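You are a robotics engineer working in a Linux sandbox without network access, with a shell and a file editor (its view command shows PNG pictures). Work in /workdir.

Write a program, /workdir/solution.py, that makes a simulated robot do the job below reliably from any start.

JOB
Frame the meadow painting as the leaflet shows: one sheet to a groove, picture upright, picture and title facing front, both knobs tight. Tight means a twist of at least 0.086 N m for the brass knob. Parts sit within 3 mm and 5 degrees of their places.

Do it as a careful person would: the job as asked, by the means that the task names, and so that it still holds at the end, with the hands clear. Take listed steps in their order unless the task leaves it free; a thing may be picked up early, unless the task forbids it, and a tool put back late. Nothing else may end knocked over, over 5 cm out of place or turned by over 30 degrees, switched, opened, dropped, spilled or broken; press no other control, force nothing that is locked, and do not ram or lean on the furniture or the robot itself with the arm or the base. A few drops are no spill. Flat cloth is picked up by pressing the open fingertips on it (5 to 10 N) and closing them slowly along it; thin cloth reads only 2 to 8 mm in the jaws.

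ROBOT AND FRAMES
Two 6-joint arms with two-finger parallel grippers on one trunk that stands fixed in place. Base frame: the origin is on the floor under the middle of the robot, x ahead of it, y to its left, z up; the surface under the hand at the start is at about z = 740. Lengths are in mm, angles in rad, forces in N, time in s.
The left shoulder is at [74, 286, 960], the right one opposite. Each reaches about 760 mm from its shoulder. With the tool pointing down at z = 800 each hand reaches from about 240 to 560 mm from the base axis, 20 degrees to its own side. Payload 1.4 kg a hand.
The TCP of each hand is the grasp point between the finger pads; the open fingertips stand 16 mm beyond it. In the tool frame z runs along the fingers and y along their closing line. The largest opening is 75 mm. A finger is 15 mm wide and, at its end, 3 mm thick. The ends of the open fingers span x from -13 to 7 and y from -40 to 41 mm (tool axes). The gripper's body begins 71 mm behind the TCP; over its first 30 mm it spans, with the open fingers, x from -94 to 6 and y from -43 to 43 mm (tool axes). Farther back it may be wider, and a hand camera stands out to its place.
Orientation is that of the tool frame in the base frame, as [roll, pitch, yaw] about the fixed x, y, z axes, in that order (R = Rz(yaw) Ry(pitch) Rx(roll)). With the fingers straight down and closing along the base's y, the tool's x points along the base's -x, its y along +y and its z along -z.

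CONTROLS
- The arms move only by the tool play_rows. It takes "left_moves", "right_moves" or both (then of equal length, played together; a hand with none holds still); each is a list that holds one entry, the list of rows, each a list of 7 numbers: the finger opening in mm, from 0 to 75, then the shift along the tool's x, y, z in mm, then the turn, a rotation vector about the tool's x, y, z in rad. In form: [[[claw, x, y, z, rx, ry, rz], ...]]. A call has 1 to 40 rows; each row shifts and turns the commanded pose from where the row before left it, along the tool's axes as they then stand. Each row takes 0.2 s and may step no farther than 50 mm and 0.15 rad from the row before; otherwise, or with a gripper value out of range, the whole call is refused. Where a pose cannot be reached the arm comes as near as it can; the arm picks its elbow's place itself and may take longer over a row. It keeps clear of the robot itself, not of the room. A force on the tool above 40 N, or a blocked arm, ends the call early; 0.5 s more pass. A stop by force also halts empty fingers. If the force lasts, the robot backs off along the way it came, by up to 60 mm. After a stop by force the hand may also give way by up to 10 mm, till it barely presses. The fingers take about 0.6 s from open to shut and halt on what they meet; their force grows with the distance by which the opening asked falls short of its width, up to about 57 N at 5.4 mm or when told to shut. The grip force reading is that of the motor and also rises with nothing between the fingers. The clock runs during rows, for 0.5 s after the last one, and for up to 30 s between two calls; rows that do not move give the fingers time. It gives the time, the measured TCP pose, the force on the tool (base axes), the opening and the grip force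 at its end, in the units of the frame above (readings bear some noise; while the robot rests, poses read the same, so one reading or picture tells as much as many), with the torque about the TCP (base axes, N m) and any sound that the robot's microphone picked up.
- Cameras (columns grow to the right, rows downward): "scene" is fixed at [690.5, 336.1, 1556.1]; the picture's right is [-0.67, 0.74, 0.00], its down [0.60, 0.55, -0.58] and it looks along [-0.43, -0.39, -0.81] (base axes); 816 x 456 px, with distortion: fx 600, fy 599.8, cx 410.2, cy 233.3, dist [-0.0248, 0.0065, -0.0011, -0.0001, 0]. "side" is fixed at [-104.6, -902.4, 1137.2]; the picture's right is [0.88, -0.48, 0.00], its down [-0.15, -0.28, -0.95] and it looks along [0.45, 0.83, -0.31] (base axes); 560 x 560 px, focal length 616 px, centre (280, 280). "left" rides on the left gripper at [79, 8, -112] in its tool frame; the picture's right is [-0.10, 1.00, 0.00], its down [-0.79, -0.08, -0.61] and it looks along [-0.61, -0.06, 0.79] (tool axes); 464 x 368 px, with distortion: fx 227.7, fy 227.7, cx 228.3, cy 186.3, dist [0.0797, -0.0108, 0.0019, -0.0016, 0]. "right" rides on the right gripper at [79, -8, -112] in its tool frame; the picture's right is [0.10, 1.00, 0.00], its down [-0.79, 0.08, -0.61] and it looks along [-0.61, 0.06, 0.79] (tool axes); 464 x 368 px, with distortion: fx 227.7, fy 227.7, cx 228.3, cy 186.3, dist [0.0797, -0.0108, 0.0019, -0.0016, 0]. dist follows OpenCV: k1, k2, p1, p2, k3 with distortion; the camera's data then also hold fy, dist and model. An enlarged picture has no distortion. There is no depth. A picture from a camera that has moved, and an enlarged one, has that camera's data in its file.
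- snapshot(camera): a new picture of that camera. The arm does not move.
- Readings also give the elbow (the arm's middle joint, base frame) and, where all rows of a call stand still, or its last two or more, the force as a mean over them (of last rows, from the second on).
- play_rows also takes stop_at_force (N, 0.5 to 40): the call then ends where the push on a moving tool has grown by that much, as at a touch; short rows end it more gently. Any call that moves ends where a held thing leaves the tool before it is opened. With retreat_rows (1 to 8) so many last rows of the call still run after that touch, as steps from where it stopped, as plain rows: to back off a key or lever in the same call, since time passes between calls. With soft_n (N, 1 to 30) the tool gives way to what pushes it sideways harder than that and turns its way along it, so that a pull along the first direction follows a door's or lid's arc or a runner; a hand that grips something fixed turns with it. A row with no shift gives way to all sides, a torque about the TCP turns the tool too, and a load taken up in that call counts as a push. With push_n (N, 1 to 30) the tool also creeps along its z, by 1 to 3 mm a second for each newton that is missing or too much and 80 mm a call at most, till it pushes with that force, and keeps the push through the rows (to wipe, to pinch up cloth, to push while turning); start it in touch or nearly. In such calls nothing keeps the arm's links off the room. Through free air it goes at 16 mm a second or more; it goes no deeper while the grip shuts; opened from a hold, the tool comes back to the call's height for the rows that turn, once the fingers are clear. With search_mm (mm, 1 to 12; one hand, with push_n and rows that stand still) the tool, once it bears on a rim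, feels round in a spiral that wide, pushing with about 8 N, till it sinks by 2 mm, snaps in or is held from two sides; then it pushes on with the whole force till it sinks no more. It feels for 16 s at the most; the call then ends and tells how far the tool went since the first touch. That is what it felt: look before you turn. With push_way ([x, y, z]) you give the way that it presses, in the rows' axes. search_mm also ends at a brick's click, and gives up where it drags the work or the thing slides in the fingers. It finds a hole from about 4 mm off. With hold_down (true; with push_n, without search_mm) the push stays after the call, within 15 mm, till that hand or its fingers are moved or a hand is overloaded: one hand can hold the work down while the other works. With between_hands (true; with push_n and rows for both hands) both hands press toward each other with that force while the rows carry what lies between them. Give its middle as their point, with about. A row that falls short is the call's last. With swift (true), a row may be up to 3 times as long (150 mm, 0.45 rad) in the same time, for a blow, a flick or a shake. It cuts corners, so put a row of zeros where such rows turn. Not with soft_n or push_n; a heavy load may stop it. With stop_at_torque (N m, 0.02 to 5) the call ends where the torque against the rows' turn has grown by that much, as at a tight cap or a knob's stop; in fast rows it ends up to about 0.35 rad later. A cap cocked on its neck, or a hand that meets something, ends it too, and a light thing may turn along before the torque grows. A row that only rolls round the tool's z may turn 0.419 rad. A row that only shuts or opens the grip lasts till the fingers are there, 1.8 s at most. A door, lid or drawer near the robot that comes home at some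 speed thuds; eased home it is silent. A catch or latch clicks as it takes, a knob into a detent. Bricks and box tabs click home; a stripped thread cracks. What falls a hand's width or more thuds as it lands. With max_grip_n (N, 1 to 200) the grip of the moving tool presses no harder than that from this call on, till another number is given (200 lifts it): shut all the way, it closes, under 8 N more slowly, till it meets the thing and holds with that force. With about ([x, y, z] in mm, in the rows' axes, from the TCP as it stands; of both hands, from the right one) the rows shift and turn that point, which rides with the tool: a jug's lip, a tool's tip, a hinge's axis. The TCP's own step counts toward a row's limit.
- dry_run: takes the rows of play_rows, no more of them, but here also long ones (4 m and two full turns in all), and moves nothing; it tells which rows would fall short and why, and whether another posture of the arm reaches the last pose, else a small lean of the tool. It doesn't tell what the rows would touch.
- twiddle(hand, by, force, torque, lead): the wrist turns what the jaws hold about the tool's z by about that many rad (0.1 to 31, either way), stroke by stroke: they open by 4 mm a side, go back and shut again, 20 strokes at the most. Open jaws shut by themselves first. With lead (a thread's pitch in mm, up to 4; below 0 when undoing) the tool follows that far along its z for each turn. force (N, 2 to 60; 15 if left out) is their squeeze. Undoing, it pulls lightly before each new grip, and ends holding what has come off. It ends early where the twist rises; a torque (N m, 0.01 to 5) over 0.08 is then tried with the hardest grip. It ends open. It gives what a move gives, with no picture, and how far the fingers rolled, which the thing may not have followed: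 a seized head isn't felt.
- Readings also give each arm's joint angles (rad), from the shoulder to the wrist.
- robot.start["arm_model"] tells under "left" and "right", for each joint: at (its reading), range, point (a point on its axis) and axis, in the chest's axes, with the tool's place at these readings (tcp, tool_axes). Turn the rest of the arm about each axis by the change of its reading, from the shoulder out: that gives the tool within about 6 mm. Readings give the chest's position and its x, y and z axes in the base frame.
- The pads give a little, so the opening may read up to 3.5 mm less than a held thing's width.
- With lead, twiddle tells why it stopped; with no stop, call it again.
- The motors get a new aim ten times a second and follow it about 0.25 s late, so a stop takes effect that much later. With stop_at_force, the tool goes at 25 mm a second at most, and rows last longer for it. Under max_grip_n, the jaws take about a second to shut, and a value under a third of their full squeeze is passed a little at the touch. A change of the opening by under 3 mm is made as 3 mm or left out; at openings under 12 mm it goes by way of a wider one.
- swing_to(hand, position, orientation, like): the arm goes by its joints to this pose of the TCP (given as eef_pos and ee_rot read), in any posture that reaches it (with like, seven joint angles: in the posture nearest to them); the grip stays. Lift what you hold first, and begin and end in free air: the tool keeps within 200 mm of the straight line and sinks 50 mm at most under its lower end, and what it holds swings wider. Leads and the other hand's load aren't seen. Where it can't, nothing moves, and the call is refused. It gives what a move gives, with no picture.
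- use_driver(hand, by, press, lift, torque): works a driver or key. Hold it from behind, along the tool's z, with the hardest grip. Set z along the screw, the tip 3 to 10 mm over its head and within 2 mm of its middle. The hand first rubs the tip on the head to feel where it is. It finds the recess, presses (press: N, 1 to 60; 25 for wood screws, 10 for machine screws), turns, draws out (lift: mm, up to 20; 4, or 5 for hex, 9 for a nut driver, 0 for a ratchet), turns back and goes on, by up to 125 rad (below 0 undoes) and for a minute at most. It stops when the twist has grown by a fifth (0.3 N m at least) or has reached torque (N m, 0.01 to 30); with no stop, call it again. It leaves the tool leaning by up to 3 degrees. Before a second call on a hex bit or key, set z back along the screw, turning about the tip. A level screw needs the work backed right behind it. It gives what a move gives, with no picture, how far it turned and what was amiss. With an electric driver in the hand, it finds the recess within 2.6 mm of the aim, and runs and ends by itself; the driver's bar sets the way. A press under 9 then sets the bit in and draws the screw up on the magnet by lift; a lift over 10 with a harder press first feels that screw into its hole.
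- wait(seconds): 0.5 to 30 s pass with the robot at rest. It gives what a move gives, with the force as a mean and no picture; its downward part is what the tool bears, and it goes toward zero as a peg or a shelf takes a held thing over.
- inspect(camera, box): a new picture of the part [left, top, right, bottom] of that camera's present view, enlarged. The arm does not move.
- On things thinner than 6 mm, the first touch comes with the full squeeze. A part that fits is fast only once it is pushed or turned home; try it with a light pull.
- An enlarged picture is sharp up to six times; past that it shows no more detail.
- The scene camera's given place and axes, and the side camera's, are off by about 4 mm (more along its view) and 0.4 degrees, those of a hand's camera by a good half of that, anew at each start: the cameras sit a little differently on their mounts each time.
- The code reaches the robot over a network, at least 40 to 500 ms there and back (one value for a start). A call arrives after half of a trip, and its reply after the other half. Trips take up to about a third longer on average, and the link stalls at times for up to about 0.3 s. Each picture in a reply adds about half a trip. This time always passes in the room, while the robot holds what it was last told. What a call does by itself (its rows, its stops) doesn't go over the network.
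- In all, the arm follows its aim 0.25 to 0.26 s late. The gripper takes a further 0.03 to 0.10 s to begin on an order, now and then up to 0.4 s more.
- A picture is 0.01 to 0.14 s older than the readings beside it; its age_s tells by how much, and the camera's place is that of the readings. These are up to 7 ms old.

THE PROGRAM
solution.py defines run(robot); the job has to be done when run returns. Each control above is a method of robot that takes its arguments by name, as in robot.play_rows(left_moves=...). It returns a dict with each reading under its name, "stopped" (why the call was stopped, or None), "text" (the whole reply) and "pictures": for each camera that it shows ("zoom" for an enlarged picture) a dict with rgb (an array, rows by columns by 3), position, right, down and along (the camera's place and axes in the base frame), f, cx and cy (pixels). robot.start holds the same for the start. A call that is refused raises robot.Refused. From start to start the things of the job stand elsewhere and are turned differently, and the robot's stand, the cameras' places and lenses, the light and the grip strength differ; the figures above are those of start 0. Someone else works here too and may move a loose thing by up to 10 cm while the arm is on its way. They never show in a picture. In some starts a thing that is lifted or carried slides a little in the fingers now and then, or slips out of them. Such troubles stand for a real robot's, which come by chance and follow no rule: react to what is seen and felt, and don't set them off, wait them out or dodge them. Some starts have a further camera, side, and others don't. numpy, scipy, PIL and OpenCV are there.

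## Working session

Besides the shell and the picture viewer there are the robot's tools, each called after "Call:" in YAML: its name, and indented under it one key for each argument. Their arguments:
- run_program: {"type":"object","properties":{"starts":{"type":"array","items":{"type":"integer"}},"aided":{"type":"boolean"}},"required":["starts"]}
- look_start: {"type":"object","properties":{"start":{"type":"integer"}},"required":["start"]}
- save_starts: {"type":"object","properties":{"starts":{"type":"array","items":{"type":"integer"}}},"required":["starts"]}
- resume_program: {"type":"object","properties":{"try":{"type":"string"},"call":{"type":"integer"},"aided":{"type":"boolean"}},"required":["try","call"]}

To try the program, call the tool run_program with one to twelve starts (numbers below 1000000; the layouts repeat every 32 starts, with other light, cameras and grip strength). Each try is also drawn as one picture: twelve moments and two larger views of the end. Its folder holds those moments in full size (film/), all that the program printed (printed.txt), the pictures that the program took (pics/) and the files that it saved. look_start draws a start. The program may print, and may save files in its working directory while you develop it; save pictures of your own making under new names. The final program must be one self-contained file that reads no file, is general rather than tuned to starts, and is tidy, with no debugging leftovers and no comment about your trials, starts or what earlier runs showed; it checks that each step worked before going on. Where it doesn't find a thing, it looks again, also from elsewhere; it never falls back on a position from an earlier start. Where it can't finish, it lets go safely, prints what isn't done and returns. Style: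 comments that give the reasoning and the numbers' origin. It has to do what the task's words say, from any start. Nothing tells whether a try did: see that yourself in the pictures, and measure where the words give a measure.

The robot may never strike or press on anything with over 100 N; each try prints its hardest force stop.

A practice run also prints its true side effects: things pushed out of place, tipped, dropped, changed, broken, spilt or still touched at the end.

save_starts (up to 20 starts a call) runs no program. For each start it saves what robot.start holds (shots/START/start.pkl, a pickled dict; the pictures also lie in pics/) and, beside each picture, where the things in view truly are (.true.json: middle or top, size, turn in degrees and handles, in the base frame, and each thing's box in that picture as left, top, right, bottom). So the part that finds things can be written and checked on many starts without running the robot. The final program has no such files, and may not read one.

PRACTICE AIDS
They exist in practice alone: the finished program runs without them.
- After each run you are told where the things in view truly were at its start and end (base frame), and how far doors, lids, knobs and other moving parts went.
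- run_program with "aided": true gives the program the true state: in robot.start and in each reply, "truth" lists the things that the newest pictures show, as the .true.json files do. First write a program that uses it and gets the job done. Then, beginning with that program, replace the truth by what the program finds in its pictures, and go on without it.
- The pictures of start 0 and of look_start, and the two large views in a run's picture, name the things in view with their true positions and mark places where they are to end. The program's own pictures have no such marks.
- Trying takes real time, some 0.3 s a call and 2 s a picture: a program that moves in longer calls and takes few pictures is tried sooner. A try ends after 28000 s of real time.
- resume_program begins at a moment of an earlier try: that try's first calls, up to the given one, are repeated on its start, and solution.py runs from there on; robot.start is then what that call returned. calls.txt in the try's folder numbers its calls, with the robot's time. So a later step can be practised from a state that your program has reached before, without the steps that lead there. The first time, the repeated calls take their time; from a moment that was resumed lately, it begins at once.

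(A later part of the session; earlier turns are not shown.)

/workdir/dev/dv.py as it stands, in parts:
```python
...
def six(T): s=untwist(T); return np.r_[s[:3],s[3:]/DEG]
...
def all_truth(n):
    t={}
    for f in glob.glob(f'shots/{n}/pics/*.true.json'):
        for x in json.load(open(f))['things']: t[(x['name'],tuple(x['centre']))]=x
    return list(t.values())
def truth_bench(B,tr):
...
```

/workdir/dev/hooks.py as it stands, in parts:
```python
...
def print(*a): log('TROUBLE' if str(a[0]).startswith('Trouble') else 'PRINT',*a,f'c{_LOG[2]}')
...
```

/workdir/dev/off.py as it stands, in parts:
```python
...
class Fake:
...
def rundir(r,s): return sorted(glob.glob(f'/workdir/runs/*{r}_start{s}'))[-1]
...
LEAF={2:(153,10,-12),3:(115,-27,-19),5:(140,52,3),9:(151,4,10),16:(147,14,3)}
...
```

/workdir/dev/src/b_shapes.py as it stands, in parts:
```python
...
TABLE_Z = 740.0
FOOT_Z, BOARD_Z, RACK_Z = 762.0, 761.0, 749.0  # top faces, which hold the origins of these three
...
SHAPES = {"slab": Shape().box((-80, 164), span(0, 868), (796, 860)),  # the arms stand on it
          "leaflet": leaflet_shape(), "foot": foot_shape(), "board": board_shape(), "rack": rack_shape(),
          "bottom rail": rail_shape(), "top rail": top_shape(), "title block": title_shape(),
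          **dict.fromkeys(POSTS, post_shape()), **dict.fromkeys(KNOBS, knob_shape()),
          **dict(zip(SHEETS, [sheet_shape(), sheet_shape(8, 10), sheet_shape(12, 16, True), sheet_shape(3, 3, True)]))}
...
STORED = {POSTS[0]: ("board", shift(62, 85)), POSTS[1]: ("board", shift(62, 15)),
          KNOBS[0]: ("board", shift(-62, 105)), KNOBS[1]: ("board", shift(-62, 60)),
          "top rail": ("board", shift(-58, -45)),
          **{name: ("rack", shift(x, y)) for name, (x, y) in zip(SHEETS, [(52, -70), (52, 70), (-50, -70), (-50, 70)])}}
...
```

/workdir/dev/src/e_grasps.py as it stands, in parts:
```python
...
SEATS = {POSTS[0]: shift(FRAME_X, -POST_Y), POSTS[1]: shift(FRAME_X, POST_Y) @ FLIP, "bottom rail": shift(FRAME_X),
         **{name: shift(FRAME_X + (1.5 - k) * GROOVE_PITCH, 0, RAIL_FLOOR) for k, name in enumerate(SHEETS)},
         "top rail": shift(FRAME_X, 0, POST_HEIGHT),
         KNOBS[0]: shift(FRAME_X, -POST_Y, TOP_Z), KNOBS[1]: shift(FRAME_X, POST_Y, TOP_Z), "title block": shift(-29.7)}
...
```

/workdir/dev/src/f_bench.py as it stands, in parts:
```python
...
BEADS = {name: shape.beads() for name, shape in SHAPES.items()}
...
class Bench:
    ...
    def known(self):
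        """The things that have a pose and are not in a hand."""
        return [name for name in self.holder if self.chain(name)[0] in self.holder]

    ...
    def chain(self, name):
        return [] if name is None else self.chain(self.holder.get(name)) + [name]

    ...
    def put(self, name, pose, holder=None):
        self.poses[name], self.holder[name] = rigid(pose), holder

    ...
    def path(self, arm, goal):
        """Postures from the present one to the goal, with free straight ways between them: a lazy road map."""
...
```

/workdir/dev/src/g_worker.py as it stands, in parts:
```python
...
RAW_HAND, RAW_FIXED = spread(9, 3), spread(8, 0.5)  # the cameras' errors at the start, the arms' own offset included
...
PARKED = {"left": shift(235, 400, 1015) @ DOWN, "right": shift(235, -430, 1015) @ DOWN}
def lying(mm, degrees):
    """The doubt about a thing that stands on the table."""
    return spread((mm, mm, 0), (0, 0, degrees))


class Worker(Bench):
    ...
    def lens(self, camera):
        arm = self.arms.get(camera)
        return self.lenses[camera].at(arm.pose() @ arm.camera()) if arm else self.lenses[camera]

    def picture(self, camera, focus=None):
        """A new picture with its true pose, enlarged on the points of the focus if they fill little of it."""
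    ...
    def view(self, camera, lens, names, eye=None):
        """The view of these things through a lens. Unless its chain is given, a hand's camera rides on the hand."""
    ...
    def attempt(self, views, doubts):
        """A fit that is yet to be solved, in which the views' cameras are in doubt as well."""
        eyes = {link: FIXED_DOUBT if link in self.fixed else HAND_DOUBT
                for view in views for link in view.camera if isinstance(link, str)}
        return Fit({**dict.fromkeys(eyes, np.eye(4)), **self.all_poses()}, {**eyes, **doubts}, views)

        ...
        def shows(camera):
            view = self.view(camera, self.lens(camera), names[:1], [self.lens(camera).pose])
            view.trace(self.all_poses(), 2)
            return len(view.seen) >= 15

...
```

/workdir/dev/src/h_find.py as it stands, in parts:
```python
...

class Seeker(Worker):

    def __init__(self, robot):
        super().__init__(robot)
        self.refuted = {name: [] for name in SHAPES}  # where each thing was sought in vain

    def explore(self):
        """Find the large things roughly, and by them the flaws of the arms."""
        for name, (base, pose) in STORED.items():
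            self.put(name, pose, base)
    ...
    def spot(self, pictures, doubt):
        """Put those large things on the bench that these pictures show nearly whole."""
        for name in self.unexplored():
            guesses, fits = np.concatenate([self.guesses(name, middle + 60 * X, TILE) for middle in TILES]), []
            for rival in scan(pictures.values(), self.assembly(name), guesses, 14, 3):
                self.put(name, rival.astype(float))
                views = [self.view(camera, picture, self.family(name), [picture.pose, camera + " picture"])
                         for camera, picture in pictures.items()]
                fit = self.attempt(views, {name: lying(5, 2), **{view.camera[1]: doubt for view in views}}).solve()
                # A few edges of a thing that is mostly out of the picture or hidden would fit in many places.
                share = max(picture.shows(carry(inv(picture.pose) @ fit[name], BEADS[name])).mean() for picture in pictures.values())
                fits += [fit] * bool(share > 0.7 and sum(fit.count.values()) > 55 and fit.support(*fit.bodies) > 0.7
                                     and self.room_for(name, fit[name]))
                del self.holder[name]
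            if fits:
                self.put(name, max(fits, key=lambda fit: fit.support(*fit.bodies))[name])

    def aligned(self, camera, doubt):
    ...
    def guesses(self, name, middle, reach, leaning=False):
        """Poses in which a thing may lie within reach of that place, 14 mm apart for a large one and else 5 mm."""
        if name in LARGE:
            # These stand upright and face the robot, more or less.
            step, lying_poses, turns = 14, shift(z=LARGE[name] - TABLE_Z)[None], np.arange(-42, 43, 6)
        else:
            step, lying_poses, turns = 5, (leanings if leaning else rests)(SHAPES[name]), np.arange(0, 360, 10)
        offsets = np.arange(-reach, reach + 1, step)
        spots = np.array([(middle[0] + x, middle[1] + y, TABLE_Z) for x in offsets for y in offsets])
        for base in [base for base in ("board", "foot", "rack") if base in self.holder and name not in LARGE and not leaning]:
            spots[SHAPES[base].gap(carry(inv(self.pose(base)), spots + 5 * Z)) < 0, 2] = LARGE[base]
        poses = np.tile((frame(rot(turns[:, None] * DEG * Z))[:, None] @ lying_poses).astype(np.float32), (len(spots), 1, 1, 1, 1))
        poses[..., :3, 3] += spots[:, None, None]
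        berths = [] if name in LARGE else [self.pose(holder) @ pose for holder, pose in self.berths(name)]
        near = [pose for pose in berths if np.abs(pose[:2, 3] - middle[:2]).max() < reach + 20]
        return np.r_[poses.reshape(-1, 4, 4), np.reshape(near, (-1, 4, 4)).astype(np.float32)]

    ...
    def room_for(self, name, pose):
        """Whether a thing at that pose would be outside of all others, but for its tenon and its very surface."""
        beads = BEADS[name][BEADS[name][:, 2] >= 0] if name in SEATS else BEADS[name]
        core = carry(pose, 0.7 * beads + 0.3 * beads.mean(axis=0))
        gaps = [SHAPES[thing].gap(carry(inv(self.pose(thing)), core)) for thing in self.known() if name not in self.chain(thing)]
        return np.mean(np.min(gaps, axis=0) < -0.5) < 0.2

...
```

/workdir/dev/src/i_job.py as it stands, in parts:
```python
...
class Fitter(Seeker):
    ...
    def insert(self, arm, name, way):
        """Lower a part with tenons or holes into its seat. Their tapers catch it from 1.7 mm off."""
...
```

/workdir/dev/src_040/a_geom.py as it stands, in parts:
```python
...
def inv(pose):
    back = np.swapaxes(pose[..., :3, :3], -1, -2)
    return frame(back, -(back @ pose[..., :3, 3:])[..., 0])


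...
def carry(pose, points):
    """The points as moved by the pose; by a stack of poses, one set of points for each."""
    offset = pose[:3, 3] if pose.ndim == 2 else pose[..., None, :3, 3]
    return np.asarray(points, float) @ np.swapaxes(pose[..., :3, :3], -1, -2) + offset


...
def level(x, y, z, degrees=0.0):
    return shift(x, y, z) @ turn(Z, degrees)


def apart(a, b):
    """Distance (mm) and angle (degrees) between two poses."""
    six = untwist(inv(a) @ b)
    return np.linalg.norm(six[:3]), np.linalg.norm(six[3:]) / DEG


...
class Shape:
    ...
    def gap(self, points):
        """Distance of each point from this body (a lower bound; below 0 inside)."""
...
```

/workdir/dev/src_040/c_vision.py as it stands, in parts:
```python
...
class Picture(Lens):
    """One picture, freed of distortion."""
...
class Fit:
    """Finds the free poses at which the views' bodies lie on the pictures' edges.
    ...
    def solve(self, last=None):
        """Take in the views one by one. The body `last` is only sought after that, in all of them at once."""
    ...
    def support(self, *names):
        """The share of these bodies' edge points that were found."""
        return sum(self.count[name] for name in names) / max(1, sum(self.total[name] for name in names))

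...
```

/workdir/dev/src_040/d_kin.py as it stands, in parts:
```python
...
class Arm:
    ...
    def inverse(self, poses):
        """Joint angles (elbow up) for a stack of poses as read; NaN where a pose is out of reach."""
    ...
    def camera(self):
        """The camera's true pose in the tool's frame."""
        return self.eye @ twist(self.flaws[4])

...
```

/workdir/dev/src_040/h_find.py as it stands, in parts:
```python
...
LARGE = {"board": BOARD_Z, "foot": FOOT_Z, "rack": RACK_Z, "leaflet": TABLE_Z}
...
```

Call:
run_program:
  starts: [10,16,2,18,7,15]
  aided: true

```text
start 10: the program ran to its end; ended at 161 s after 49 calls; force stops 0; side effects: none; picture: runs/042_start10/film.png
truly, at the start (base frame, mm): frame foot middle [453.0, -22.0, 751.0], turned -83.0 degrees; frame upright middle [463.0, -199.0, 845.0], turned -81.0 degrees; frame upright middle [473.0, -268.0, 845.0], turned -81.0 degrees; bottom rail middle [277.0, -312.0, 754.0], turned 61.0 degrees; top rail middle [365.0, -349.0, 771.0], turned -81.0 degrees; title block middle [267.0, -69.0, 752.0], turned -97.0 degrees; clear pane middle [372.0, 308.0, 823.0], turned -72.0 degrees; window mount middle [410.0, 173.0, 823.0], turned -72.0 degrees; meadow painting middle [469.0, 338.0, 823.0], turned -72.0 degrees; backing board middle [511.0, 205.0, 823.0], turned -72.0 degrees; brass knob middle [338.0, -201.0, 772.0], turned -81.0 degrees; brass knob middle [345.0, -246.0, 772.0], turned -81.0 degrees; frame parts board middle [415.0, -296.0, 750.0], turned -81.0 degrees; sheet rack middle [439.0, 255.0, 755.0], turned -72.0 degrees; frame leaflet middle [690.0, -69.0, 873.0], turned -95.0 degrees
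truly, at the end (base frame, mm): frame foot middle [519.0, -36.0, 751.0], turned -83.0 degrees; frame upright middle [463.0, -199.0, 845.0], turned -81.0 degrees; frame upright middle [473.0, -268.0, 845.0], turned -81.0 degrees; bottom rail middle [277.0, -312.0, 754.0], turned 61.0 degrees; top rail middle [365.0, -349.0, 771.0], turned -81.0 degrees; title block middle [267.0, -69.0, 752.0], turned -97.0 degrees; clear pane middle [372.0, 308.0, 823.0], turned -72.0 degrees; window mount middle [410.0, 173.0, 823.0], turned -72.0 degrees; meadow painting middle [469.0, 338.0, 823.0], turned -72.0 degrees; backing board middle [511.0, 205.0, 823.0], turned -72.0 degrees; brass knob middle [338.0, -201.0, 772.0], turned -81.0 degrees; brass knob middle [345.0, -246.0, 772.0], turned -81.0 degrees; frame parts board middle [415.0, -296.0, 750.0], turned -81.0 degrees; sheet rack middle [439.0, 255.0, 755.0], turned -72.0 degrees; frame leaflet middle [690.0, -69.0, 873.0], turned -95.0 degrees
crash AttributeError("Can't get local object 'dev_main.<locals>.sp'")

start 16: the program ran to its end; ended at 181 s after 55 calls; force stops 0; side effects: none; picture: runs/042_start16/film.png
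truly, at the start (base frame, mm): frame foot middle [545.0, -140.0, 751.0], turned -90.0 degrees; frame upright middle [562.0, -340.0, 845.0], turned -84.0 degrees; frame upright middle [569.0, -410.0, 845.0], turned -84.0 degrees; bottom rail middle [367.0, -324.0, 755.0], turned 75.0 degrees; top rail middle [456.0, -485.0, 771.0], turned -84.0 degrees; title block middle [528.0, -265.0, 752.0], turned -6.0 degrees; clear pane middle [453.0, 193.0, 823.0], turned -79.0 degrees; window mount middle [477.0, 55.0, 823.0], turned -79.0 degrees; meadow painting middle [554.0, 213.0, 823.0], turned -79.0 degrees; backing board middle [581.0, 76.0, 823.0], turned -79.0 degrees; brass knob middle [437.0, -336.0, 772.0], turned -84.0 degrees; brass knob middle [441.0, -380.0, 772.0], turned -84.0 degrees; sheet rack middle [515.0, 134.0, 755.0], turned -79.0 degrees; frame parts board middle [509.0, -434.0, 750.0], turned -84.0 degrees
truly, at the end (base frame, mm): frame foot middle [545.0, -140.0, 751.0], turned -90.0 degrees; frame upright middle [562.0, -340.0, 845.0], turned -84.0 degrees; frame upright middle [569.0, -410.0, 845.0], turned -84.0 degrees; bottom rail middle [367.0, -324.0, 755.0], turned 75.0 degrees; top rail middle [456.0, -485.0, 771.0], turned -84.0 degrees; title block middle [528.0, -265.0, 752.0], turned -6.0 degrees; clear pane middle [453.0, 193.0, 823.0], turned -79.0 degrees; window mount middle [477.0, 55.0, 823.0], turned -79.0 degrees; meadow painting middle [554.0, 213.0, 823.0], turned -79.0 degrees; backing board middle [581.0, 76.0, 823.0], turned -79.0 degrees; brass knob middle [437.0, -336.0, 772.0], turned -84.0 degrees; brass knob middle [441.0, -380.0, 772.0], turned -84.0 degrees; frame parts board middle [509.0, -434.0, 750.0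], turned -84.0 degrees; frame leaflet middle [784.0, -120.0, 873.0], turned -88.0 degrees; barrel tray middle [745.0, -435.0, 565.0], turned -90.0 degrees
crash AttributeError("Can't get local object 'dev_main.<locals>.sp'")

start 2: the program ran to its end; ended at 196 s after 61 calls; force stops 0; side effects: none; picture: runs/042_start2/film.png
truly, at the start (base frame, mm): frame foot middle [491.0, -113.0, 751.0], turned -81.0 degrees; frame upright middle [503.0, -297.0, 845.0], turned -89.0 degrees; frame upright middle [504.0, -367.0, 845.0], turned -89.0 degrees; bottom rail middle [592.0, -189.0, 755.0], turned -83.0 degrees; top rail middle [385.0, -432.0, 771.0], turned -89.0 degrees; title block middle [309.0, -135.0, 752.0], turned -70.0 degrees; clear pane middle [428.0, 235.0, 823.0], turned -78.0 degrees; window mount middle [452.0, 97.0, 823.0], turned -78.0 degrees; meadow painting middle [528.0, 256.0, 823.0], turned -78.0 degrees; backing board middle [556.0, 119.0, 823.0], turned -78.0 degrees; brass knob middle [378.0, -282.0, 772.0], turned -89.0 degrees; brass knob middle [379.0, -327.0, 772.0], turned -89.0 degrees; sheet rack middle [490.0, 177.0, 755.0], turned -78.0 degrees; frame parts board middle [442.0, -386.0, 750.0], turned -89.0 degrees
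truly, at the end (base frame, mm): frame foot middle [491.0, -113.0, 751.0], turned -81.0 degrees; frame upright middle [503.0, -297.0, 845.0], turned -89.0 degrees; frame upright middle [504.0, -367.0, 845.0], turned -89.0 degrees; bottom rail middle [592.0, -189.0, 755.0], turned -83.0 degrees; top rail middle [385.0, -432.0, 771.0], turned -89.0 degrees; title block middle [309.0, -135.0, 752.0], turned -70.0 degrees; clear pane middle [428.0, 235.0, 823.0], turned -78.0 degrees; window mount middle [452.0, 97.0, 823.0], turned -78.0 degrees; meadow painting middle [528.0, 256.0, 823.0], turned -78.0 degrees; backing board middle [556.0, 119.0, 823.0], turned -78.0 degrees; brass knob middle [378.0, -282.0, 772.0], turned -89.0 degrees; brass knob middle [379.0, -327.0, 772.0], turned -89.0 degrees; frame parts board middle [442.0, -386.0, 750.0], turned -89.0 degrees; sheet rack middle [490.0, 177.0, 755.0], turned -78.0 degrees; frame leaflet middle [738.0, -84.0, 873.0], turned -93.0 degrees
crash AttributeError("Can't get local object 'dev_main.<locals>.sp'")

start 18: the program ran to its end; ended at 148 s after 46 calls; force stops 0; side effects: none; picture: runs/042_start18/film.png
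truly, at the start (base frame, mm): frame foot middle [406.0, -53.0, 751.0], turned -82.0 degrees; frame upright middle [427.0, -232.0, 845.0], turned -90.0 degrees; frame upright middle [427.0, -302.0, 845.0], turned -90.0 degrees; bottom rail middle [261.0, -151.0, 755.0], turned 169.0 degrees; top rail middle [307.0, -365.0, 771.0], turned -90.0 degrees; title block middle [510.0, -300.0, 752.0], turned 45.0 degrees; clear pane middle [306.0, 324.0, 823.0], turned -83.0 degrees; window mount middle [319.0, 185.0, 823.0], turned -83.0 degrees; meadow painting middle [407.0, 337.0, 823.0], turned -83.0 degrees; backing board middle [425.0, 198.0, 823.0], turned -83.0 degrees; brass knob middle [303.0, -215.0, 772.0], turned -90.0 degrees; brass knob middle [303.0, -260.0, 772.0], turned -90.0 degrees; sheet rack middle [363.0, 261.0, 755.0], turned -83.0 degrees; frame parts board middle [365.0, -320.0, 750.0], turned -90.0 degrees; frame leaflet middle [625.0, -40.0, 873.0], turned -89.0 degrees
truly, at the end (base frame, mm): frame foot middle [406.0, -53.0, 751.0], turned -82.0 degrees; frame upright middle [427.0, -232.0, 845.0], turned -90.0 degrees; frame upright middle [427.0, -302.0, 845.0], turned -90.0 degrees; bottom rail middle [261.0, -151.0, 755.0], turned 169.0 degrees; top rail middle [307.0, -365.0, 771.0], turned -90.0 degrees; title block middle [510.0, -300.0, 752.0], turned 45.0 degrees; clear pane middle [306.0, 324.0, 823.0], turned -83.0 degrees; window mount middle [319.0, 185.0, 823.0], turned -83.0 degrees; meadow painting middle [407.0, 337.0, 823.0], turned -83.0 degrees; backing board middle [425.0, 198.0, 823.0], turned -83.0 degrees; brass knob middle [303.0, -215.0, 772.0], turned -90.0 degrees; brass knob middle [303.0, -260.0, 772.0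], turned -90.0 degrees; frame parts board middle [365.0, -320.0, 750.0], turned -90.0 degrees; sheet rack middle [363.0, 261.0, 755.0], turned -83.0 degrees
crash AttributeError("Can't get local object 'dev_main.<locals>.sp'")

start 7: the program ran to its end; ended at 155 s after 44 calls; force stops 0; side effects: none; picture: runs/042_start7/film.png
truly, at the start (base frame, mm): frame foot middle [382.0, -61.0, 751.0], turned -83.0 degrees; frame upright middle [403.0, -249.0, 845.0], turned -88.0 degrees; frame upright middle [405.0, -319.0, 845.0], turned -88.0 degrees; bottom rail middle [245.0, -129.0, 755.0], turned -25.0 degrees; top rail middle [287.0, -386.0, 771.0], turned -88.0 degrees; title block middle [248.0, 7.0, 752.0], turned -161.0 degrees; clear pane middle [339.0, 291.0, 823.0], turned -89.0 degrees; window mount middle [338.0, 151.0, 823.0], turned -89.0 degrees; meadow painting middle [441.0, 293.0, 823.0], turned -89.0 degrees; backing board middle [444.0, 153.0, 823.0], turned -89.0 degrees; brass knob middle [279.0, -236.0, 772.0], turned -88.0 degrees; brass knob middle [280.0, -281.0, 772.0], turned -88.0 degrees; frame parts board middle [344.0, -339.0, 750.0], turned -88.0 degrees; sheet rack middle [389.0, 222.0, 755.0], turned -89.0 degrees; frame leaflet middle [630.0, -11.0, 873.0], turned -90.0 degrees
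truly, at the end (base frame, mm): frame foot middle [382.0, -61.0, 751.0], turned -83.0 degrees; frame upright middle [403.0, -249.0, 845.0], turned -88.0 degrees; frame upright middle [405.0, -319.0, 845.0], turned -88.0 degrees; bottom rail middle [245.0, -129.0, 755.0], turned -25.0 degrees; top rail middle [287.0, -386.0, 771.0], turned -88.0 degrees; title block middle [248.0, 7.0, 752.0], turned -161.0 degrees; clear pane middle [339.0, 291.0, 823.0], turned -89.0 degrees; window mount middle [338.0, 151.0, 823.0], turned -89.0 degrees; meadow painting middle [441.0, 293.0, 823.0], turned -89.0 degrees; backing board middle [444.0, 153.0, 823.0], turned -89.0 degrees; brass knob middle [279.0, -236.0, 772.0], turned -88.0 degrees; brass knob middle [280.0, -281.0, 772.0], turned -88.0 degrees; frame parts board middle [344.0, -339.0, 750.0], turned -88.0 degrees; sheet rack middle [389.0, 222.0, 755.0], turned -89.0 degrees; frame leaflet middle [630.0, -11.0, 873.0], turned -90.0 degrees
crash AttributeError("Can't get local object 'dev_main.<locals>.sp'")

start 15: the program ran to its end; ended at 160 s after 46 calls; force stops 0; side effects: none; picture: runs/042_start15/film.png
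truly, at the start (base frame, mm): frame foot middle [445.0, -140.0, 751.0], turned -90.0 degrees; frame upright middle [505.0, -336.0, 845.0], turned -102.0 degrees; frame upright middle [490.0, -404.0, 845.0], turned -102.0 degrees; bottom rail middle [337.0, -230.0, 759.0], turned 117.0 degrees; top rail middle [359.0, -441.0, 771.0], turned -102.0 degrees; title block middle [282.0, -53.0, 752.0], turned 73.0 degrees; clear pane middle [378.0, 185.0, 823.0], turned -78.0 degrees; window mount middle [404.0, 48.0, 823.0], turned -78.0 degrees; meadow painting middle [478.0, 207.0, 823.0], turned -78.0 degrees; backing board middle [508.0, 70.0, 823.0], turned -78.0 degrees; brass knob middle [387.0, -293.0, 772.0], turned -102.0 degrees; brass knob middle [377.0, -337.0, 772.0], turned -102.0 degrees; sheet rack middle [441.0, 127.0, 755.0], turned -78.0 degrees; frame parts board middle [426.0, -409.0, 750.0], turned -102.0 degrees; frame leaflet middle [690.0, -144.0, 873.0], turned -85.0 degrees
truly, at the end (base frame, mm): frame foot middle [445.0, -140.0, 751.0], turned -90.0 degrees; frame upright middle [505.0, -336.0, 845.0], turned -102.0 degrees; frame upright middle [490.0, -404.0, 845.0], turned -102.0 degrees; bottom rail middle [337.0, -230.0, 759.0], turned 117.0 degrees; top rail middle [359.0, -441.0, 771.0], turned -102.0 degrees; title block middle [282.0, -53.0, 752.0], turned 73.0 degrees; clear pane middle [378.0, 185.0, 823.0], turned -78.0 degrees; window mount middle [404.0, 48.0, 823.0], turned -78.0 degrees; meadow painting middle [478.0, 207.0, 823.0], turned -78.0 degrees; backing board middle [508.0, 70.0, 823.0], turned -78.0 degrees; brass knob middle [387.0, -293.0, 772.0], turned -102.0 degrees; brass knob middle [377.0, -337.0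, 772.0], turned -102.0 degrees; frame parts board middle [426.0, -409.0, 750.0], turned -102.0 degrees; frame leaflet middle [690.0, -144.0, 873.0], turned -85.0 degrees; sheet rack middle [441.0, 127.0, 755.0], turned -78.0 degrees
crash AttributeError("Can't get local object 'dev_main.<locals>.sp'")
```

```bash
cd /workdir; for s in 10 16 2 18 7 15; do echo "== $s"; grep -E "^(spot|scan|bases|TROUBLE|  nopath|  MOVED)" runs/042_start$s/trace.txt | cut -c1-150; done
```

```text
== 10
spot scene ['leaflet'] c3 cpu3
spot right [] c5 cpu4
scan board [ 414. -302.  751.] h9 lean0 truth ([415.0, -296.0, 750.0], 9.0, 0)
scan foot [451. -29. 751.] h7 lean0 truth ([453.0, -22.0, 751.0], 7.0, 0)
scan rack [433. 263. 756.] h18 lean0 truth ([439.0, 255.0, 755.0], 18.0, 0)
scan leaflet [681. -73. 872.] h-4 lean0 truth ([690.0, -69.0, 873.0], -5.0, 0)
  MOVED frame foot [519.0 -36.0 751.0] -83.00 0 c21
bases [449.3 -27.9 6.7] [408.2 -301.0 8.2] [437.9 251.0 16.9]
== 16
spot scene ['rack'] c3 cpu3
spot left ['rack'] c5 cpu4
spot left ['rack'] c7 cpu5
spot right ['rack'] c9 cpu6
spot left [] c11 cpu7
scan board [ 520. -436.  751.] h5 lean0 truth ([509.0, -434.0, 750.0], 6.0, 0)
scan foot [ 553. -142.  751.] h0 lean0 truth ([545.0, -140.0, 751.0], 0.0, 0)
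scan rack [520. 134. 756.] h11 lean0 truth ([515.0, 134.0, 755.0], 11.0, 0)
scan leaflet [ 788. -117.  872.] h3 lean0 truth ([784.0, -120.0, 873.0], 2.0, 0)
bases [544.8 -142.3 -0.2] [508.8 -436.6 5.4] [517.7 131.6 11.0]
== 2
spot scene ['rack', 'leaflet'] c3 cpu3
spot left ['rack', 'leaflet'] c5 cpu4
spot left ['rack', 'leaflet'] c7 cpu6
spot right ['rack', 'leaflet'] c9 cpu7
spot left ['rack'] c11 cpu8
spot left ['rack'] c13 cpu10
spot right ['rack'] c15 cpu11
spot left [] c17 cpu12
scan board [ 438. -385.  751.] h1 lean0 truth ([442.0, -386.0, 750.0], 1.0, 0)
scan foot [ 489. -109.  751.] h8 lean0 truth ([491.0, -113.0, 751.0], 9.0, 0)
scan rack [487. 180. 756.] h12 lean0 truth ([490.0, 177.0, 755.0], 12.0, 0)
scan leaflet [730. -78. 872.] h-2 lean0 truth ([738.0, -84.0, 873.0], -3.0, 0)
  nopath right [64.5 43.4]
bases [503.5 -116.7 8.8] [454.2 -389.6 0.7] [503.9 173.1 11.5]
== 18
spot scene [] c3 cpu3
scan board [ 368. -317.  751.] h-0 lean0 truth ([365.0, -320.0, 750.0], 0.0, 0)
scan foot [407. -33. 751.] h8 lean0 truth ([406.0, -53.0, 751.0], 8.0, 0)
scan rack [364. 281. 756.] h7 lean0 truth ([363.0, 261.0, 755.0], 7.0, 0)
scan leaflet [624. -37. 872.] h1 lean0 truth ([625.0, -40.0, 873.0], 1.0, 0)
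bases [409.2 -37.8 7.9] [371.1 -317.5 0.2] [366.8 263.7 7.3]
== 7
spot scene [] c3 cpu3
scan board [ 341. -340.  751.] h2 lean0 truth ([344.0, -339.0, 750.0], 2.0, 0)
scan foot [377. -61. 751.] h8 lean0 truth ([382.0, -61.0, 751.0], 7.0, 0)
scan rack [375. 217. 756.] h2 lean0 truth ([389.0, 222.0, 755.0], 1.0, 0)
scan leaflet [308.  82. 872.] h1 lean0 truth ([630.0, -11.0, 873.0], 0.0, 0)
  nopath left [57.1 36.9]
bases [372.1 -61.1 8.2] [336.5 -337.6 1.9] [377.1 225.0 1.5]
== 15
spot scene [] c3 cpu3
scan board [ 430. -402.  751.] h-12 lean0 truth ([426.0, -409.0, 750.0], -12.0, 0)
scan foot [ 449. -133.  751.] h0 lean0 truth ([445.0, -140.0, 751.0], 0.0, 0)
scan rack [429. 139. 756.] h13 lean0 truth ([441.0, 127.0, 755.0], 12.0, 0)
scan leaflet [ 692. -155.  872.] h5 lean0 truth ([690.0, -144.0, 873.0], 5.0, 0)
bases [447.1 -143.9 -0.4] [426.4 -412.7 -12.5] [444.9 123.2 11.8]
```

```bash
cd /workdir; cat dev/t_spot.py; ls runs/042_start7 runs/042_start7/pics | head -40; cat dev/ml.py; python - <<'E'
import cv2,numpy as np
a=[cv2.imread(f'runs/042_start{s}/L001.jpg') for s in (7,18)]
cv2.imwrite('m0.png',np.vstack(a))
E
```

```text
exec(open('dev/off.py').read())
cams=sys.argv[1].split(',')
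for n in map(int,sys.argv[2:]):
    R=Fake(n);T=truth_bench(Fitter(R),all_truth(n))
    if n in LEAF: x,y,a=LEAF[n];T.put('leaflet',T.pose('foot')@level(x,y,TABLE_Z-FOOT_Z,a))
    for cam in cams:
        W=Fitter(R);out=[];t=time.time()
        for name,(base,pose) in STORED.items(): W.poses[name],W.holder[name]=pose,base
        P=Picture(R.start['pictures'][cam]);P.pose=W.lens(cam).pose
        for name in LARGE:
            W.holder={'slab':None,**{k:b for k,(b,p) in STORED.items() if b==name}}
            g=np.concatenate([W.guesses(name,m+60*X,TILE) for m in TILES]);res=[]
            for r in scan([P],W.assembly(name),g,14,3):
                W.put(name,r);v=W.view(cam,P,W.family(name),[P.pose,'cam'])
                f=Fit({**W.all_poses(),'cam':np.eye(4)},{name:lying(5,2),'cam':spread(4,.4) if cam in W.fixed else spread(9,2.5)},[v]).solve()
                far,ang=apart(f[name],T.pose(name));res.append((sum(f.count.values()),f.support(*f.bodies),far<45 and ang<10,far))
            good=[x for x in res if x[2]];bad=[x for x in res if not x[2]]
            s=lambda xs:'%d/%.2f'%max(xs,key=lambda x:x[1])[:2] if xs else '-'
            out.append(f"{name[:4]} {s(good):9}{'(%d)'%good[0][3] if good else '':5}|{s(bad):9}")
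        print(f'{n:2} {cam[:2]}',*out,f'{time.time()-t:.0f}s',flush=True)
runs/042_start7:
L001.jpg
L002.jpg
L002.pkl
calls.txt
film
film.png
pics
printed.txt
solution.py
trace.txt

runs/042_start7/pics:
000_left.json
000_left.png
000_right.json
000_right.png
000_scene.json
000_scene.png
000_side.json
000_side.png
004_scene.json
004_scene.png
007_left.json
007_left.png
011_left.json
011_left.png
015_left.json
015_left.png
020_left.json
020_left.png
024_left.json
024_left.png
027_left.json
027_left.png
029_left.json
029_left.png
033_right.json
033_right.png
036_right.json
import sys,glob
from PIL import Image
# ml.py out_width RUN:START:Lnum ...
w=int(sys.argv[1]);ims=[]
for a in sys.argv[2:]:
    r,s,n=a.split(':');d=sorted(glob.glob(f'/workdir/runs/*{r}_start{s}'))[-1]
    im=Image.open(f'{d}/L{int(n):03d}.jpg' if n.isdigit() else sorted(glob.glob(f"{d}/{n}*"))[0]).convert('RGB');k=w/1392 if n.isdigit() else w/im.width
    ims.append(im.resize((int(im.width*k),int(im.height*k)),Image.LANCZOS))
rows=[[]]
for i in ims:
    if rows[-1] and sum(x.width for x in rows[-1])+i.width>max(w,1400): rows.append([])
    rows[-1].append(i)
W=Image.new('RGB',(max(sum(x.width for x in r) for r in rows),sum(max(x.height for x in r) for r in rows)));y=0
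for r in rows:
    x=0
    for i in r: W.paste(i,(x,y));x+=i.width
    y+=max(i.height for i in r)
W.save('/workdir/m0.png')
```

View /workdir/m0.png

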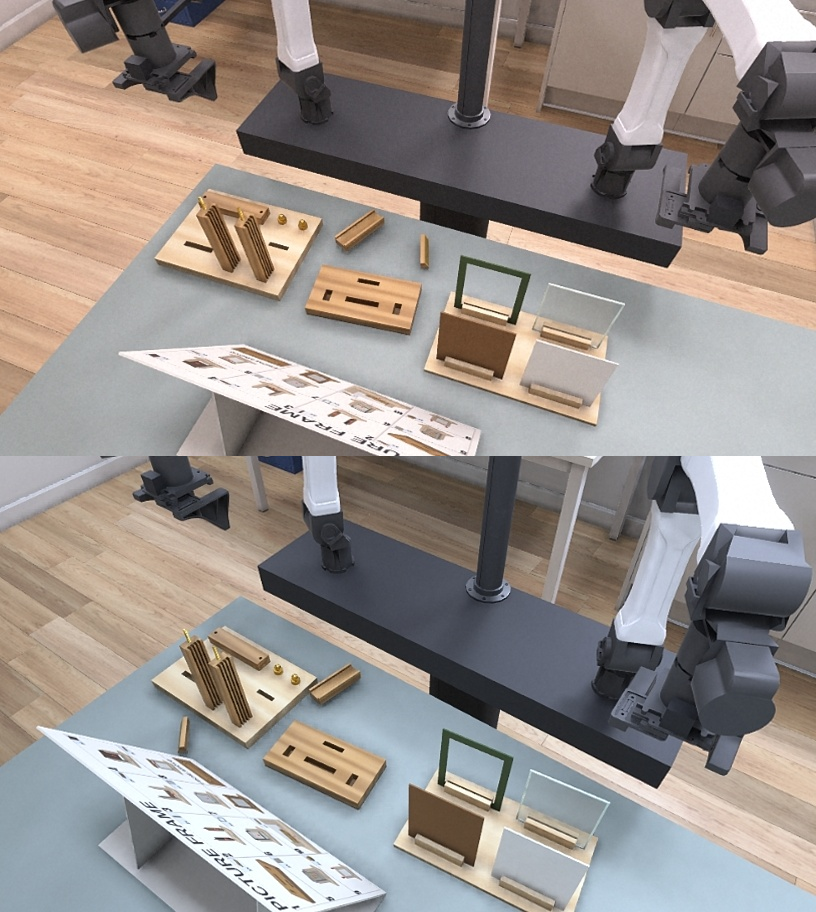

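```bash
cd /workdir; grep -E "sight|flaws|confirm|rival" runs/042_start18/trace.txt | cut -c1-200; cat dev/off.py; grep -n "LEAF" dev/*.py | head -3 | cut -c1-600
```

```text
  sight left rack[16.3 6.6 -1.0 0.7 1.7 2.0]
  sight left board[-3.2 9.0 8.5 -1.9 1.0 1.1]
  sight left foot[-2.2 -2.1 1.2 -0.1 0.1 -0.3] board[-5.3 -2.7 0.1 -0.5 0.1 -0.7]
  sight left foot[2.6 -2.1 -0.8 -0.4 0 -0.3] board[0.1 -3.0 -2.1 -0.3 0.1 -0.1]
  sight left foot[-1.9 -0.4 -2.7 -0.4 0.2 0.4] rack[0.1 1.2 -1.7 -0.4 0.2 -0.1]
  sight left foot[0.3 -1.6 2.3 -0.3 -0.4 0] board[0.6 0.8 0.7 0.4 -0.2 0] rack[0 0.6 1.6 0.1 -0.3 -0.1]
  sight left rack[6.6 0.9 -3.6 0.4 -0.7 -0.4]
  sight left board[0.9 -0.1 2.1 -0.1 -0.4 -0.1] rack[-2.3 -1.6 3.6 0 -0.1 -0.2]
  sight left rack[-2.0 0.6 -0.9 0 0.1 0.1]
  sight right foot[-1.3 4.7 15.2 -1.2 0.2 0.5] board[-0.8 6.6 15.2 -1.0 0.5 0.2]
  sight right board[-1.0 3.7 4.9 0.5 -0.1 -0.5]
  sight right board[-0.9 1.7 1.0 0.2 0.3 -0.2]
  sight right foot[4.4 1.0 1.7 -0.3 -0.6 -0.4] board[3.0 1.4 -0.4 -0.2 -0.3 0] rack[6.6 0.5 -0.7 -0.2 -0.2 0.1]
  sight right board[1.1 0.1 -1.9 -0.1 -0.2 -0.3]
  sight right rack[-1.5 0.7 0.5 0.1 0.1 0]
  sight right board[0.3 0.2 -0.2 0.4 0 -0.1]
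  sight right foot[2.2 -2.0 2.8 -0.7 -0.1 0.1] rack[2.1 0.6 0.7 -0.1 0 0]
  sight right foot[2.4 -2.0 2.9 -0.3 -0.4 0.1] rack[-1.0 -3.2 1.7 -0.6 0.2 -0.3]
flaws left [0.4 -0.1 0.4 -2.3 2.1 -0.3] [-3.5 -0.3 3.2] [-0.1 -0.7 0] [0.1 -0.5 -3.3]
flaws right [-0.2 0.2 0.1 -1.2 -1.0 0] [3.5 0.4 1.4] [0 -0.8 0] [1.7 0.8 5.2]
    rival 377/0.85 s304.2 [371.0 -318.0 761.0 0 0 0]
    rival 377/0.85 s304.4 [371.0 -318.0 761.0 0 0 0]
    rival 377/0.85 s305.0 [371.0 -318.0 761.0 0 0 0]
    rival 375/0.85 s303.4 [371.0 -318.0 761.0 0 0 0]
  confirm board True [371.0 -317.0 761.0 0 0 0] -> [ 371. -318.  751.] h0 lean0 truth ([365.0, -320.0, 750.0], 0.0, 0) None c46
# offline harness: exec(open('dev/off.py').read())
import glob,os
os.environ['OPENBLAS_NUM_THREADS']=os.environ['OMP_NUM_THREADS']='1'
for _f in sorted(glob.glob('/workdir/dev/src/[a-z]_*.py'))+['/workdir/dev/dv.py']: exec(compile(open(_f).read(),_f,'exec'))
class Fake:
    class Refused(Exception): pass
    def __init__(s,n):
        s.start=pickle.load(open(f'/workdir/shots/{n}/start.pkl','rb'));s.W=None;s.calls=0;s.rows=0
    def play_rows(s,left_moves=None,right_moves=None,**k):
        r={'stopped':None};s.calls+=1
        for h,m in(('left',left_moves),('right',right_moves)):
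            a=s.W.arms[h];T=a.aim;w=a.claw
            for row in (m[0] if m else []):
                assert np.linalg.norm(row[1:4])<=50 and np.linalg.norm(row[4:])<=0.15,row
                s.rows+=1;T=T@twist(np.array(row[1:]))
            r.update({h+'_eef_pos':T[:3,3],h+'_ee_rot':Rotation.from_matrix(T[:3,:3]).as_euler('xyz'),h+'_gripper_width':w,h+'_contact_force':[0,0,0],h+'_ft_torque':[0,0,0],h+'_grip_force':0})
        return r
def rundir(r,s): return sorted(glob.glob(f'/workdir/runs/*{r}_start{s}'))[-1]
def load_look(r,s,k):
    """-> W, views, doubts, truth"""
    d,doubts,pics,now=pickle.load(open(f'{rundir(r,s)}/L{k:03d}.pkl','rb'));W=set_state(d,None);views=[]
    keep={h:(a.joints,a.slack) for h,a in W.arms.items()}
    for p in pics:
        T=p['pose'];P=Picture(dict(rgb=cv2.imdecode(p['png'],1),f=p['f'],cx=p['middle'][0]+.5,cy=p['middle'][1]+.5,position=T[:3,3],right=T[:3,0],down=T[:3,1],along=T[:3,2]))
        cam,names,eye,arms=p['how']
        for h,(j,sl) in arms.items(): W.arms[h].joints,W.arms[h].slack=j,sl
        views.append(W.view(cam,P,names,eye));views[-1].how=p["how"]
    for h,(j,sl) in keep.items(): W.arms[h].joints,W.arms[h].slack=j,sl
    return W,views,doubts,now
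LEAF={2:(153,10,-12),3:(115,-27,-19),5:(140,52,3),9:(151,4,10),16:(147,14,3)}
def planned(n):
    R=Fake(n);T=all_truth(n);W=truth_bench(Fitter(R),T);R.W=W;W.lost.clear()
    if n in LEAF: x,y,a=LEAF[n];W.put('leaflet',W.pose('foot')@level(x,y,TABLE_Z-FOOT_Z,a))
    for a in W.arms.values(): a.joints=a.goal=a.inverse(PARKED[a.hand])[0];a.aim=PARKED[a.hand]
    g=W.foot_goal()
    if not unhandy(W.pose('foot'))<max(unhandy(g)+.5,1): W.put('foot',g)
    return W
def st(r,s,c): return set_state(pickle.load(open(f'{rundir(r,s)}/state_{c}.pkl','rb'))[0],None)
def load_pic(W,r,s,c,hand):
    f=glob.glob(f'{rundir(r,s)}/pics/{c:03d}_*.json');f=[x for x in f if 'true' not in x][0];d=json.load(open(f));d['rgb']=cv2.imread(f[:-4]+'png')[...,::-1]
    P=Picture(d);a=W.arms[hand];a.slack=np.eye(4);a.joints=a.inverse(P.pose@inv(a.eye))[0];P.pose=W.lens(hand).pose;return P
dev/logic.py:24:    if n in LEAF: x,y,a=LEAF[n];W.put('leaflet',W.pose('foot')@level(x,y,TABLE_Z-FOOT_Z,a))
dev/off.py:30:LEAF={2:(153,10,-12),3:(115,-27,-19),5:(140,52,3),9:(151,4,10),16:(147,14,3)}
dev/off.py:33:    if n in LEAF: x,y,a=LEAF[n];W.put('leaflet',W.pose('foot')@level(x,y,TABLE_Z-FOOT_Z,a))
```

```bash
cd /workdir; . dev/env; cat > dev/t_sp2.py <<'E'
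exec(open('dev/off.py').read())
def pic(r,s,c):
    f=[x for x in glob.glob(f'{rundir(r,s)}/pics/{c:03d}_*.json') if 'true' not in x][0];d=json.load(open(f));d['rgb']=cv2.imread(f[:-4]+'png')[...,::-1];return Picture(d)
for n in map(int,sys.argv[1:]):
    R=Fake(n);W=Fitter(R);T=truth_bench(Fitter(R),all_truth(n))
    for a in W.arms.values(): a.joints=a.goal=a.inverse(PARKED[a.hand])[0];a.aim=PARKED[a.hand]
    for name,(base,pose) in STORED.items(): W.put(name,pose,base)
    P=pic('042',n,4);P.pose=W.lens('scene').pose
    _s=Fit.solve
    def sv(s,*a):
        f=_s(s,*a);nm=f.bodies[0];print('  ',nm,six(f.prior[nm])[[0,1,5]].round(),'->',six(f[nm])[[0,1,5]].round(),'cam',six(f['scene picture']).round(1),sum(f.count.values()),sum(f.total.values()),round(f.support(*f.bodies),2),'share',P.shows(carry(inv(P.pose)@f[nm],BEADS[nm])).mean().round(2),six(T.pose(nm))[[0,1,5]].round() if nm in T.holder else '');return f
    Fit.solve=sv;W.spot({'scene':P},RAW_FIXED);Fit.solve=_s
E
python dev/t_sp2.py 18 7
```

```text
   board [ 367. -318.    0.] -> [ 368. -317.   -0.] cam [-0.4  1.1  4.4  0.  -0.   0.1] 277 294 0.94 share 1.0 [ 365. -320.    0.]
   board [ 368. -324.    5.] -> [ 369. -323.    0.] cam [-1.8 -1.   6.6  0.  -0.2 -0.1] 276 294 0.94 share 1.0 [ 365. -320.    0.]
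   board [ 370. -317.   -4.] -> [ 370. -317.   -0.] cam [-1.9  2.7  2.9 -0.   0.   0.1] 276 294 0.94 share 1.0 [ 365. -320.    0.]
   foot [409. -49.   7.] -> [409. -48.   8.] cam [-0.5  1.   4.5 -0.   0.   0. ] 113 116 0.97 share 1.0 [406. -53.   8.]
   foot [406. -30.   9.] -> [407. -33.   8.] cam [ 6.5  3.7  1.9 -0.2  0.4 -0.1] 114 117 0.97 share 1.0 [406. -53.   8.]
   foot [413. -79.   8.] -> [413. -74.   8.] cam [-10.7  -3.9   6.9   0.2  -0.6   0.1] 100 113 0.88 share 1.0 [406. -53.   8.]
   rack [366. 266.   7.] -> [366. 266.   7.] cam [ 0.6  2.2  4.6 -0.  -0.   0.1] 200 239 0.84 share 0.95 [363. 261.   7.]
   rack [363. 284.   8.] -> [364. 281.   7.] cam [ 7.5  5.   1.9 -0.2  0.4 -0.1] 201 237 0.85 share 0.93 [363. 261.   7.]
   rack [259. 252.   5.] -> [259. 252.   7.] cam [-1.3  3.1  1.4 -0.2 -0.1  0.2] 93 221 0.42 share 1.0 [363. 261.   7.]
   leaflet [532. -40.   1.] -> [533. -38.   1.] cam [-2.2  3.5  9.7 -0.1 -0.   0. ] 147 163 0.9 share 0.74 [529. -42.   1.]
   leaflet [532. -62.   1.] -> [533. -57.   1.] cam [-9.4  0.5 14.6  0.1 -0.4  0.1] 134 165 0.81 share 0.79 [529. -42.   1.]
   leaflet [532. -21.   1.] -> [532. -23.   1.] cam [ 4.7  5.3  4.  -0.3  0.2 -0.1] 145 163 0.89 share 0.69 [529. -42.   1.]
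   board [ 341. -340.    2.] -> [ 341. -340.    2.] cam [ 0.5 -0.5  2.5 -0.1 -0.1  0.1] 265 302 0.88 share 1.0 [ 344. -339.    2.]
   board [ 342. -348.    6.] -> [ 343. -347.    2.] cam [-2.3 -2.2  4.4 -0.1 -0.3 -0.1] 262 302 0.87 share 1.0 [ 344. -339.    2.]
   board [ 340. -337.   -2.] -> [ 340. -337.    2.] cam [ 0.9  0.6  1.5 -0.1  0.1  0.3] 263 301 0.87 share 1.0 [ 344. -339.    2.]
   foot [377. -62.   8.] -> [377. -61.   8.] cam [-0.4  0.6  4.3 -0.  -0.   0. ] 116 116 1.0 share 1.0 [382. -61.   7.]
   foot [374. -37.   8.] -> [375. -41.   8.] cam [ 9.   2.6  2.5 -0.1  0.6 -0.1] 112 116 0.97 share 1.0 [382. -61.   7.]
   foot [288. 189.   2.] -> [288. 189.   2.] cam [ 0.7  0.2  1.1 -0.   0.   0. ] 55 108 0.51 share 1.0 [382. -61.   7.]
   rack [383. 222.   1.] -> [383. 222.   2.] cam [ 0.6  0.8  1.9 -0.1 -0.1  0.1] 202 251 0.8 share 1.0 [389. 222.   1.]
   rack [372. 216.   8.] -> [375. 217.   2.] cam [ 0.7 -3.   6.8  0.1 -0.3 -0.3] 203 251 0.81 share 1.0 [389. 222.   1.]
   rack [384. 217.  -3.] -> [384. 218.   1.] cam [-2.2  0.4  1.7 -0.  -0.1  0.4] 201 251 0.8 share 1.0 [389. 222.   1.]
   leaflet [526. -11.   1.] -> [529. -11.   0.] cam [ 1.5 -3.4  6.3 -0.5 -0.2  0.2] 118 136 0.87 share 0.6 [534. -11.   0.]
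   leaflet [217. -14.   1.] -> [217. -16.   1.] cam [ 4.3  1.7 -0.1 -0.1  0.3  0. ] 58 86 0.67 share 1.0 [534. -11.   0.]
   leaflet [216.  82.   1.] -> [216.  81.   1.] cam [ 1.4  0.6  1.  -0.1  0.1 -0. ] 72 99 0.73 share 1.0 [534. -11.   0.]
```

```bash
cd /workdir; . dev/env; python - <<'E'
import sys
sys.path.insert(0,'dev');from sub import sub
sub('h_find.py','''                fit = self.attempt(views, {name: lying(5, 2), **{view.camera[1]: doubt for view in views}}).solve()
                # A few edges of a thing that is mostly out of the picture or hidden would fit in many places.
                share = max(picture.shows(carry(inv(picture.pose) @ fit[name], BEADS[name])).mean() for picture in pictures.values())
                fits += [fit] * bool(share > 0.7 and sum(fit.count.values()) > 55 and fit.support(*fit.bodies) > 0.7
                                     and self.room_for(name, fit[name]))
                del self.holder[name]
            if fits:
                self.put(name, max(fits, key=lambda fit: fit.support(*fit.bodies))[name])
''','''                fit = self.attempt(views, {name: lying(10, 3), **{view.camera[1]: doubt for view in views}}).solve()
                # A few edges of a thing that is mostly out of the picture or hidden would fit in many places.
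                share = max(picture.shows(carry(inv(picture.pose) @ fit[name], BEADS[name])).mean() for picture in pictures.values())
                fits += [fit] * bool(share > 0.7 and sum(fit.count.values()) > 55 and fit.support(*fit.bodies) > 0.7
                                     and self.room_for(name, fit[name]))
                del self.holder[name]
            if fits:
                self.put(name, max(fits, key=lambda fit: fit.support(*fit.bodies) - 0.02 * fit.z @ fit.z)[name])
''')
sub('h_find.py','''        beads = BEADS[name][BEADS[name][:, 2] >= 0] if name in SEATS else BEADS[name]
        core = carry(pose, 0.7 * beads + 0.3 * beads.mean(axis=0))
        gaps = [SHAPES[thing].gap(carry(inv(self.pose(thing)), core)) for thing in self.known() if name not in self.chain(thing)]
''','''        if name in LARGE:
            others = [footprint(base, self.pose(base)) for base in LARGE if base != name and base in self.holder]
            # Two of these may seem to overlap by 10 mm along a whole side.
            return all(cv2.intersectConvexConvex(footprint(name, pose), other)[0] < 2000 for other in others)
        beads = BEADS[name][BEADS[name][:, 2] >= 0]
        core = carry(pose, 0.7 * beads + 0.3 * beads.mean(axis=0))
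        gaps = [SHAPES[thing].gap(carry(inv(self.pose(thing)), core)) for thing in self.known() if name not in self.chain(thing)]
''')
sub('h_find.py','''class Seeker(Worker):
''','''def footprint(name, pose):
    return cv2.convexHull(carry(pose, SHAPES[name].corners)[:, :2].astype(np.float32))


class Seeker(Worker):
''')
E
cat > dev/t_sp3.py <<'E'
exec(open('dev/off.py').read())
cams=sys.argv[1].split(',')
for n in map(int,sys.argv[2:]):
  for cam in cams:
    R=Fake(n);W=Fitter(R);T=truth_bench(Fitter(R),all_truth(n))
    if n%32 in LEAF and 'leaflet' not in T.holder: x,y,a=LEAF[n%32];T.put('leaflet',T.pose('foot')@level(x,y,TABLE_Z-FOOT_Z,a))
    for name,(base,pose) in STORED.items(): W.put(name,pose,base)
    P=Picture(R.start['pictures'][cam]);P.pose=W.lens(cam).pose;F={}
    _s=Fit.solve
    def sv(s,*a):
        f=_s(s,*a);F.setdefault(f.bodies[0],[]).append(f);return f
    Fit.solve=sv;W.spot({cam:P},RAW_FIXED if cam in W.fixed else RAW_HAND);Fit.solve=_s;out=[]
    for nm in LARGE:
        if nm in W.holder:
            f=min(F[nm],key=lambda f:apart(f[nm],W.pose(nm))[0]);far=apart(W.pose(nm),T.pose(nm))[0] if nm in T.holder else -1
            out.append(f"{nm[:4]} {far:3.0f} {sum(f.count.values()):3}/{f.support(*f.bodies):.2f}{'!!' if far>30 else '  '}")
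        else: out.append(f"{nm[:4]} {'-':14}")
    print(f'{n:2} {cam[:2]}',*out,flush=True)
E
(python dev/t_sp3.py scene $(seq 0 19) > /tmp/a.txt 2>&1 & python dev/t_sp3.py scene $(seq 32 51) > /tmp/b.txt 2>&1; wait); cat /tmp/a.txt /tmp/b.txt
```

```text
 0 sc boar   5 282/0.91   foot   9 115/0.95   rack   8 238/0.82   leaf   5 186/0.94  
 1 sc boar   1 253/0.91   foot   3  91/0.84   rack   2 159/0.76   leaf   9 178/0.96  
 2 sc boar   6 236/0.81   foot   5 112/0.94   rack -              leaf -             
 3 sc boar   2 189/0.83   foot   3  57/0.97   rack   2 110/0.87   leaf  18 118/0.98  
 4 sc boar  11 286/0.91   foot  11 118/0.98   rack   9 188/0.78   leaf  11 159/0.89  
 5 sc boar   4 170/0.78   foot   3  91/0.87   rack   4 159/0.77   leaf  45 144/0.85!!
 6 sc boar   2 348/0.88   foot  10  57/0.93   rack  11 106/0.88   leaf   7  83/1.00  
 7 sc boar   1 270/0.89   foot   3 116/1.00   rack   5 204/0.81   leaf -             
 8 sc boar  10 306/0.92   foot   9 119/0.99   rack  10 217/0.83   leaf   7 173/0.95  
 9 sc boar   1 276/0.90   foot   2 109/0.96   rack   1 165/0.75   leaf -             
10 sc boar   6 379/0.93   foot   8 121/0.96   rack   7 208/0.84   leaf -             
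11 sc boar   6 292/0.90   foot   8 113/0.96   rack   6 207/0.79   leaf -             
12 sc boar   7 239/0.85   foot   6  84/0.99   rack   3 101/0.89   leaf   5 165/0.90  
13 sc boar   8 223/0.88   foot -              rack   6  93/0.84   leaf   6 119/0.97  
14 sc boar   7 242/0.94   foot   6  59/0.98   rack  14 106/0.91   leaf   6 118/0.95  
15 sc boar   8 244/0.93   foot   9 100/0.93   rack   7 207/0.84   leaf  10 175/0.88  
16 sc boar   7 251/0.92   foot   9  63/0.94   rack -              leaf  46 100/0.91!!
17 sc boar   4 269/0.91   foot   2 109/0.98   rack   2 197/0.77   leaf -             
18 sc boar   5 275/0.94   foot   7 113/0.97   rack   7 188/0.84   leaf   7 149/0.91  
19 sc boar   4 193/0.80   foot   5  93/0.92   rack   5 127/0.82   leaf   3 167/0.99  
Traceback (most recent call last):
  File "/workdir/dev/t_sp3.py", line 5, in <module>
    R=Fake(n);W=Fitter(R);T=truth_bench(Fitter(R),all_truth(n))
  File "<string>", line 8, in __init__
FileNotFoundError: [Errno 2] No such file or directory: '/workdir/shots/32/start.pkl'
```

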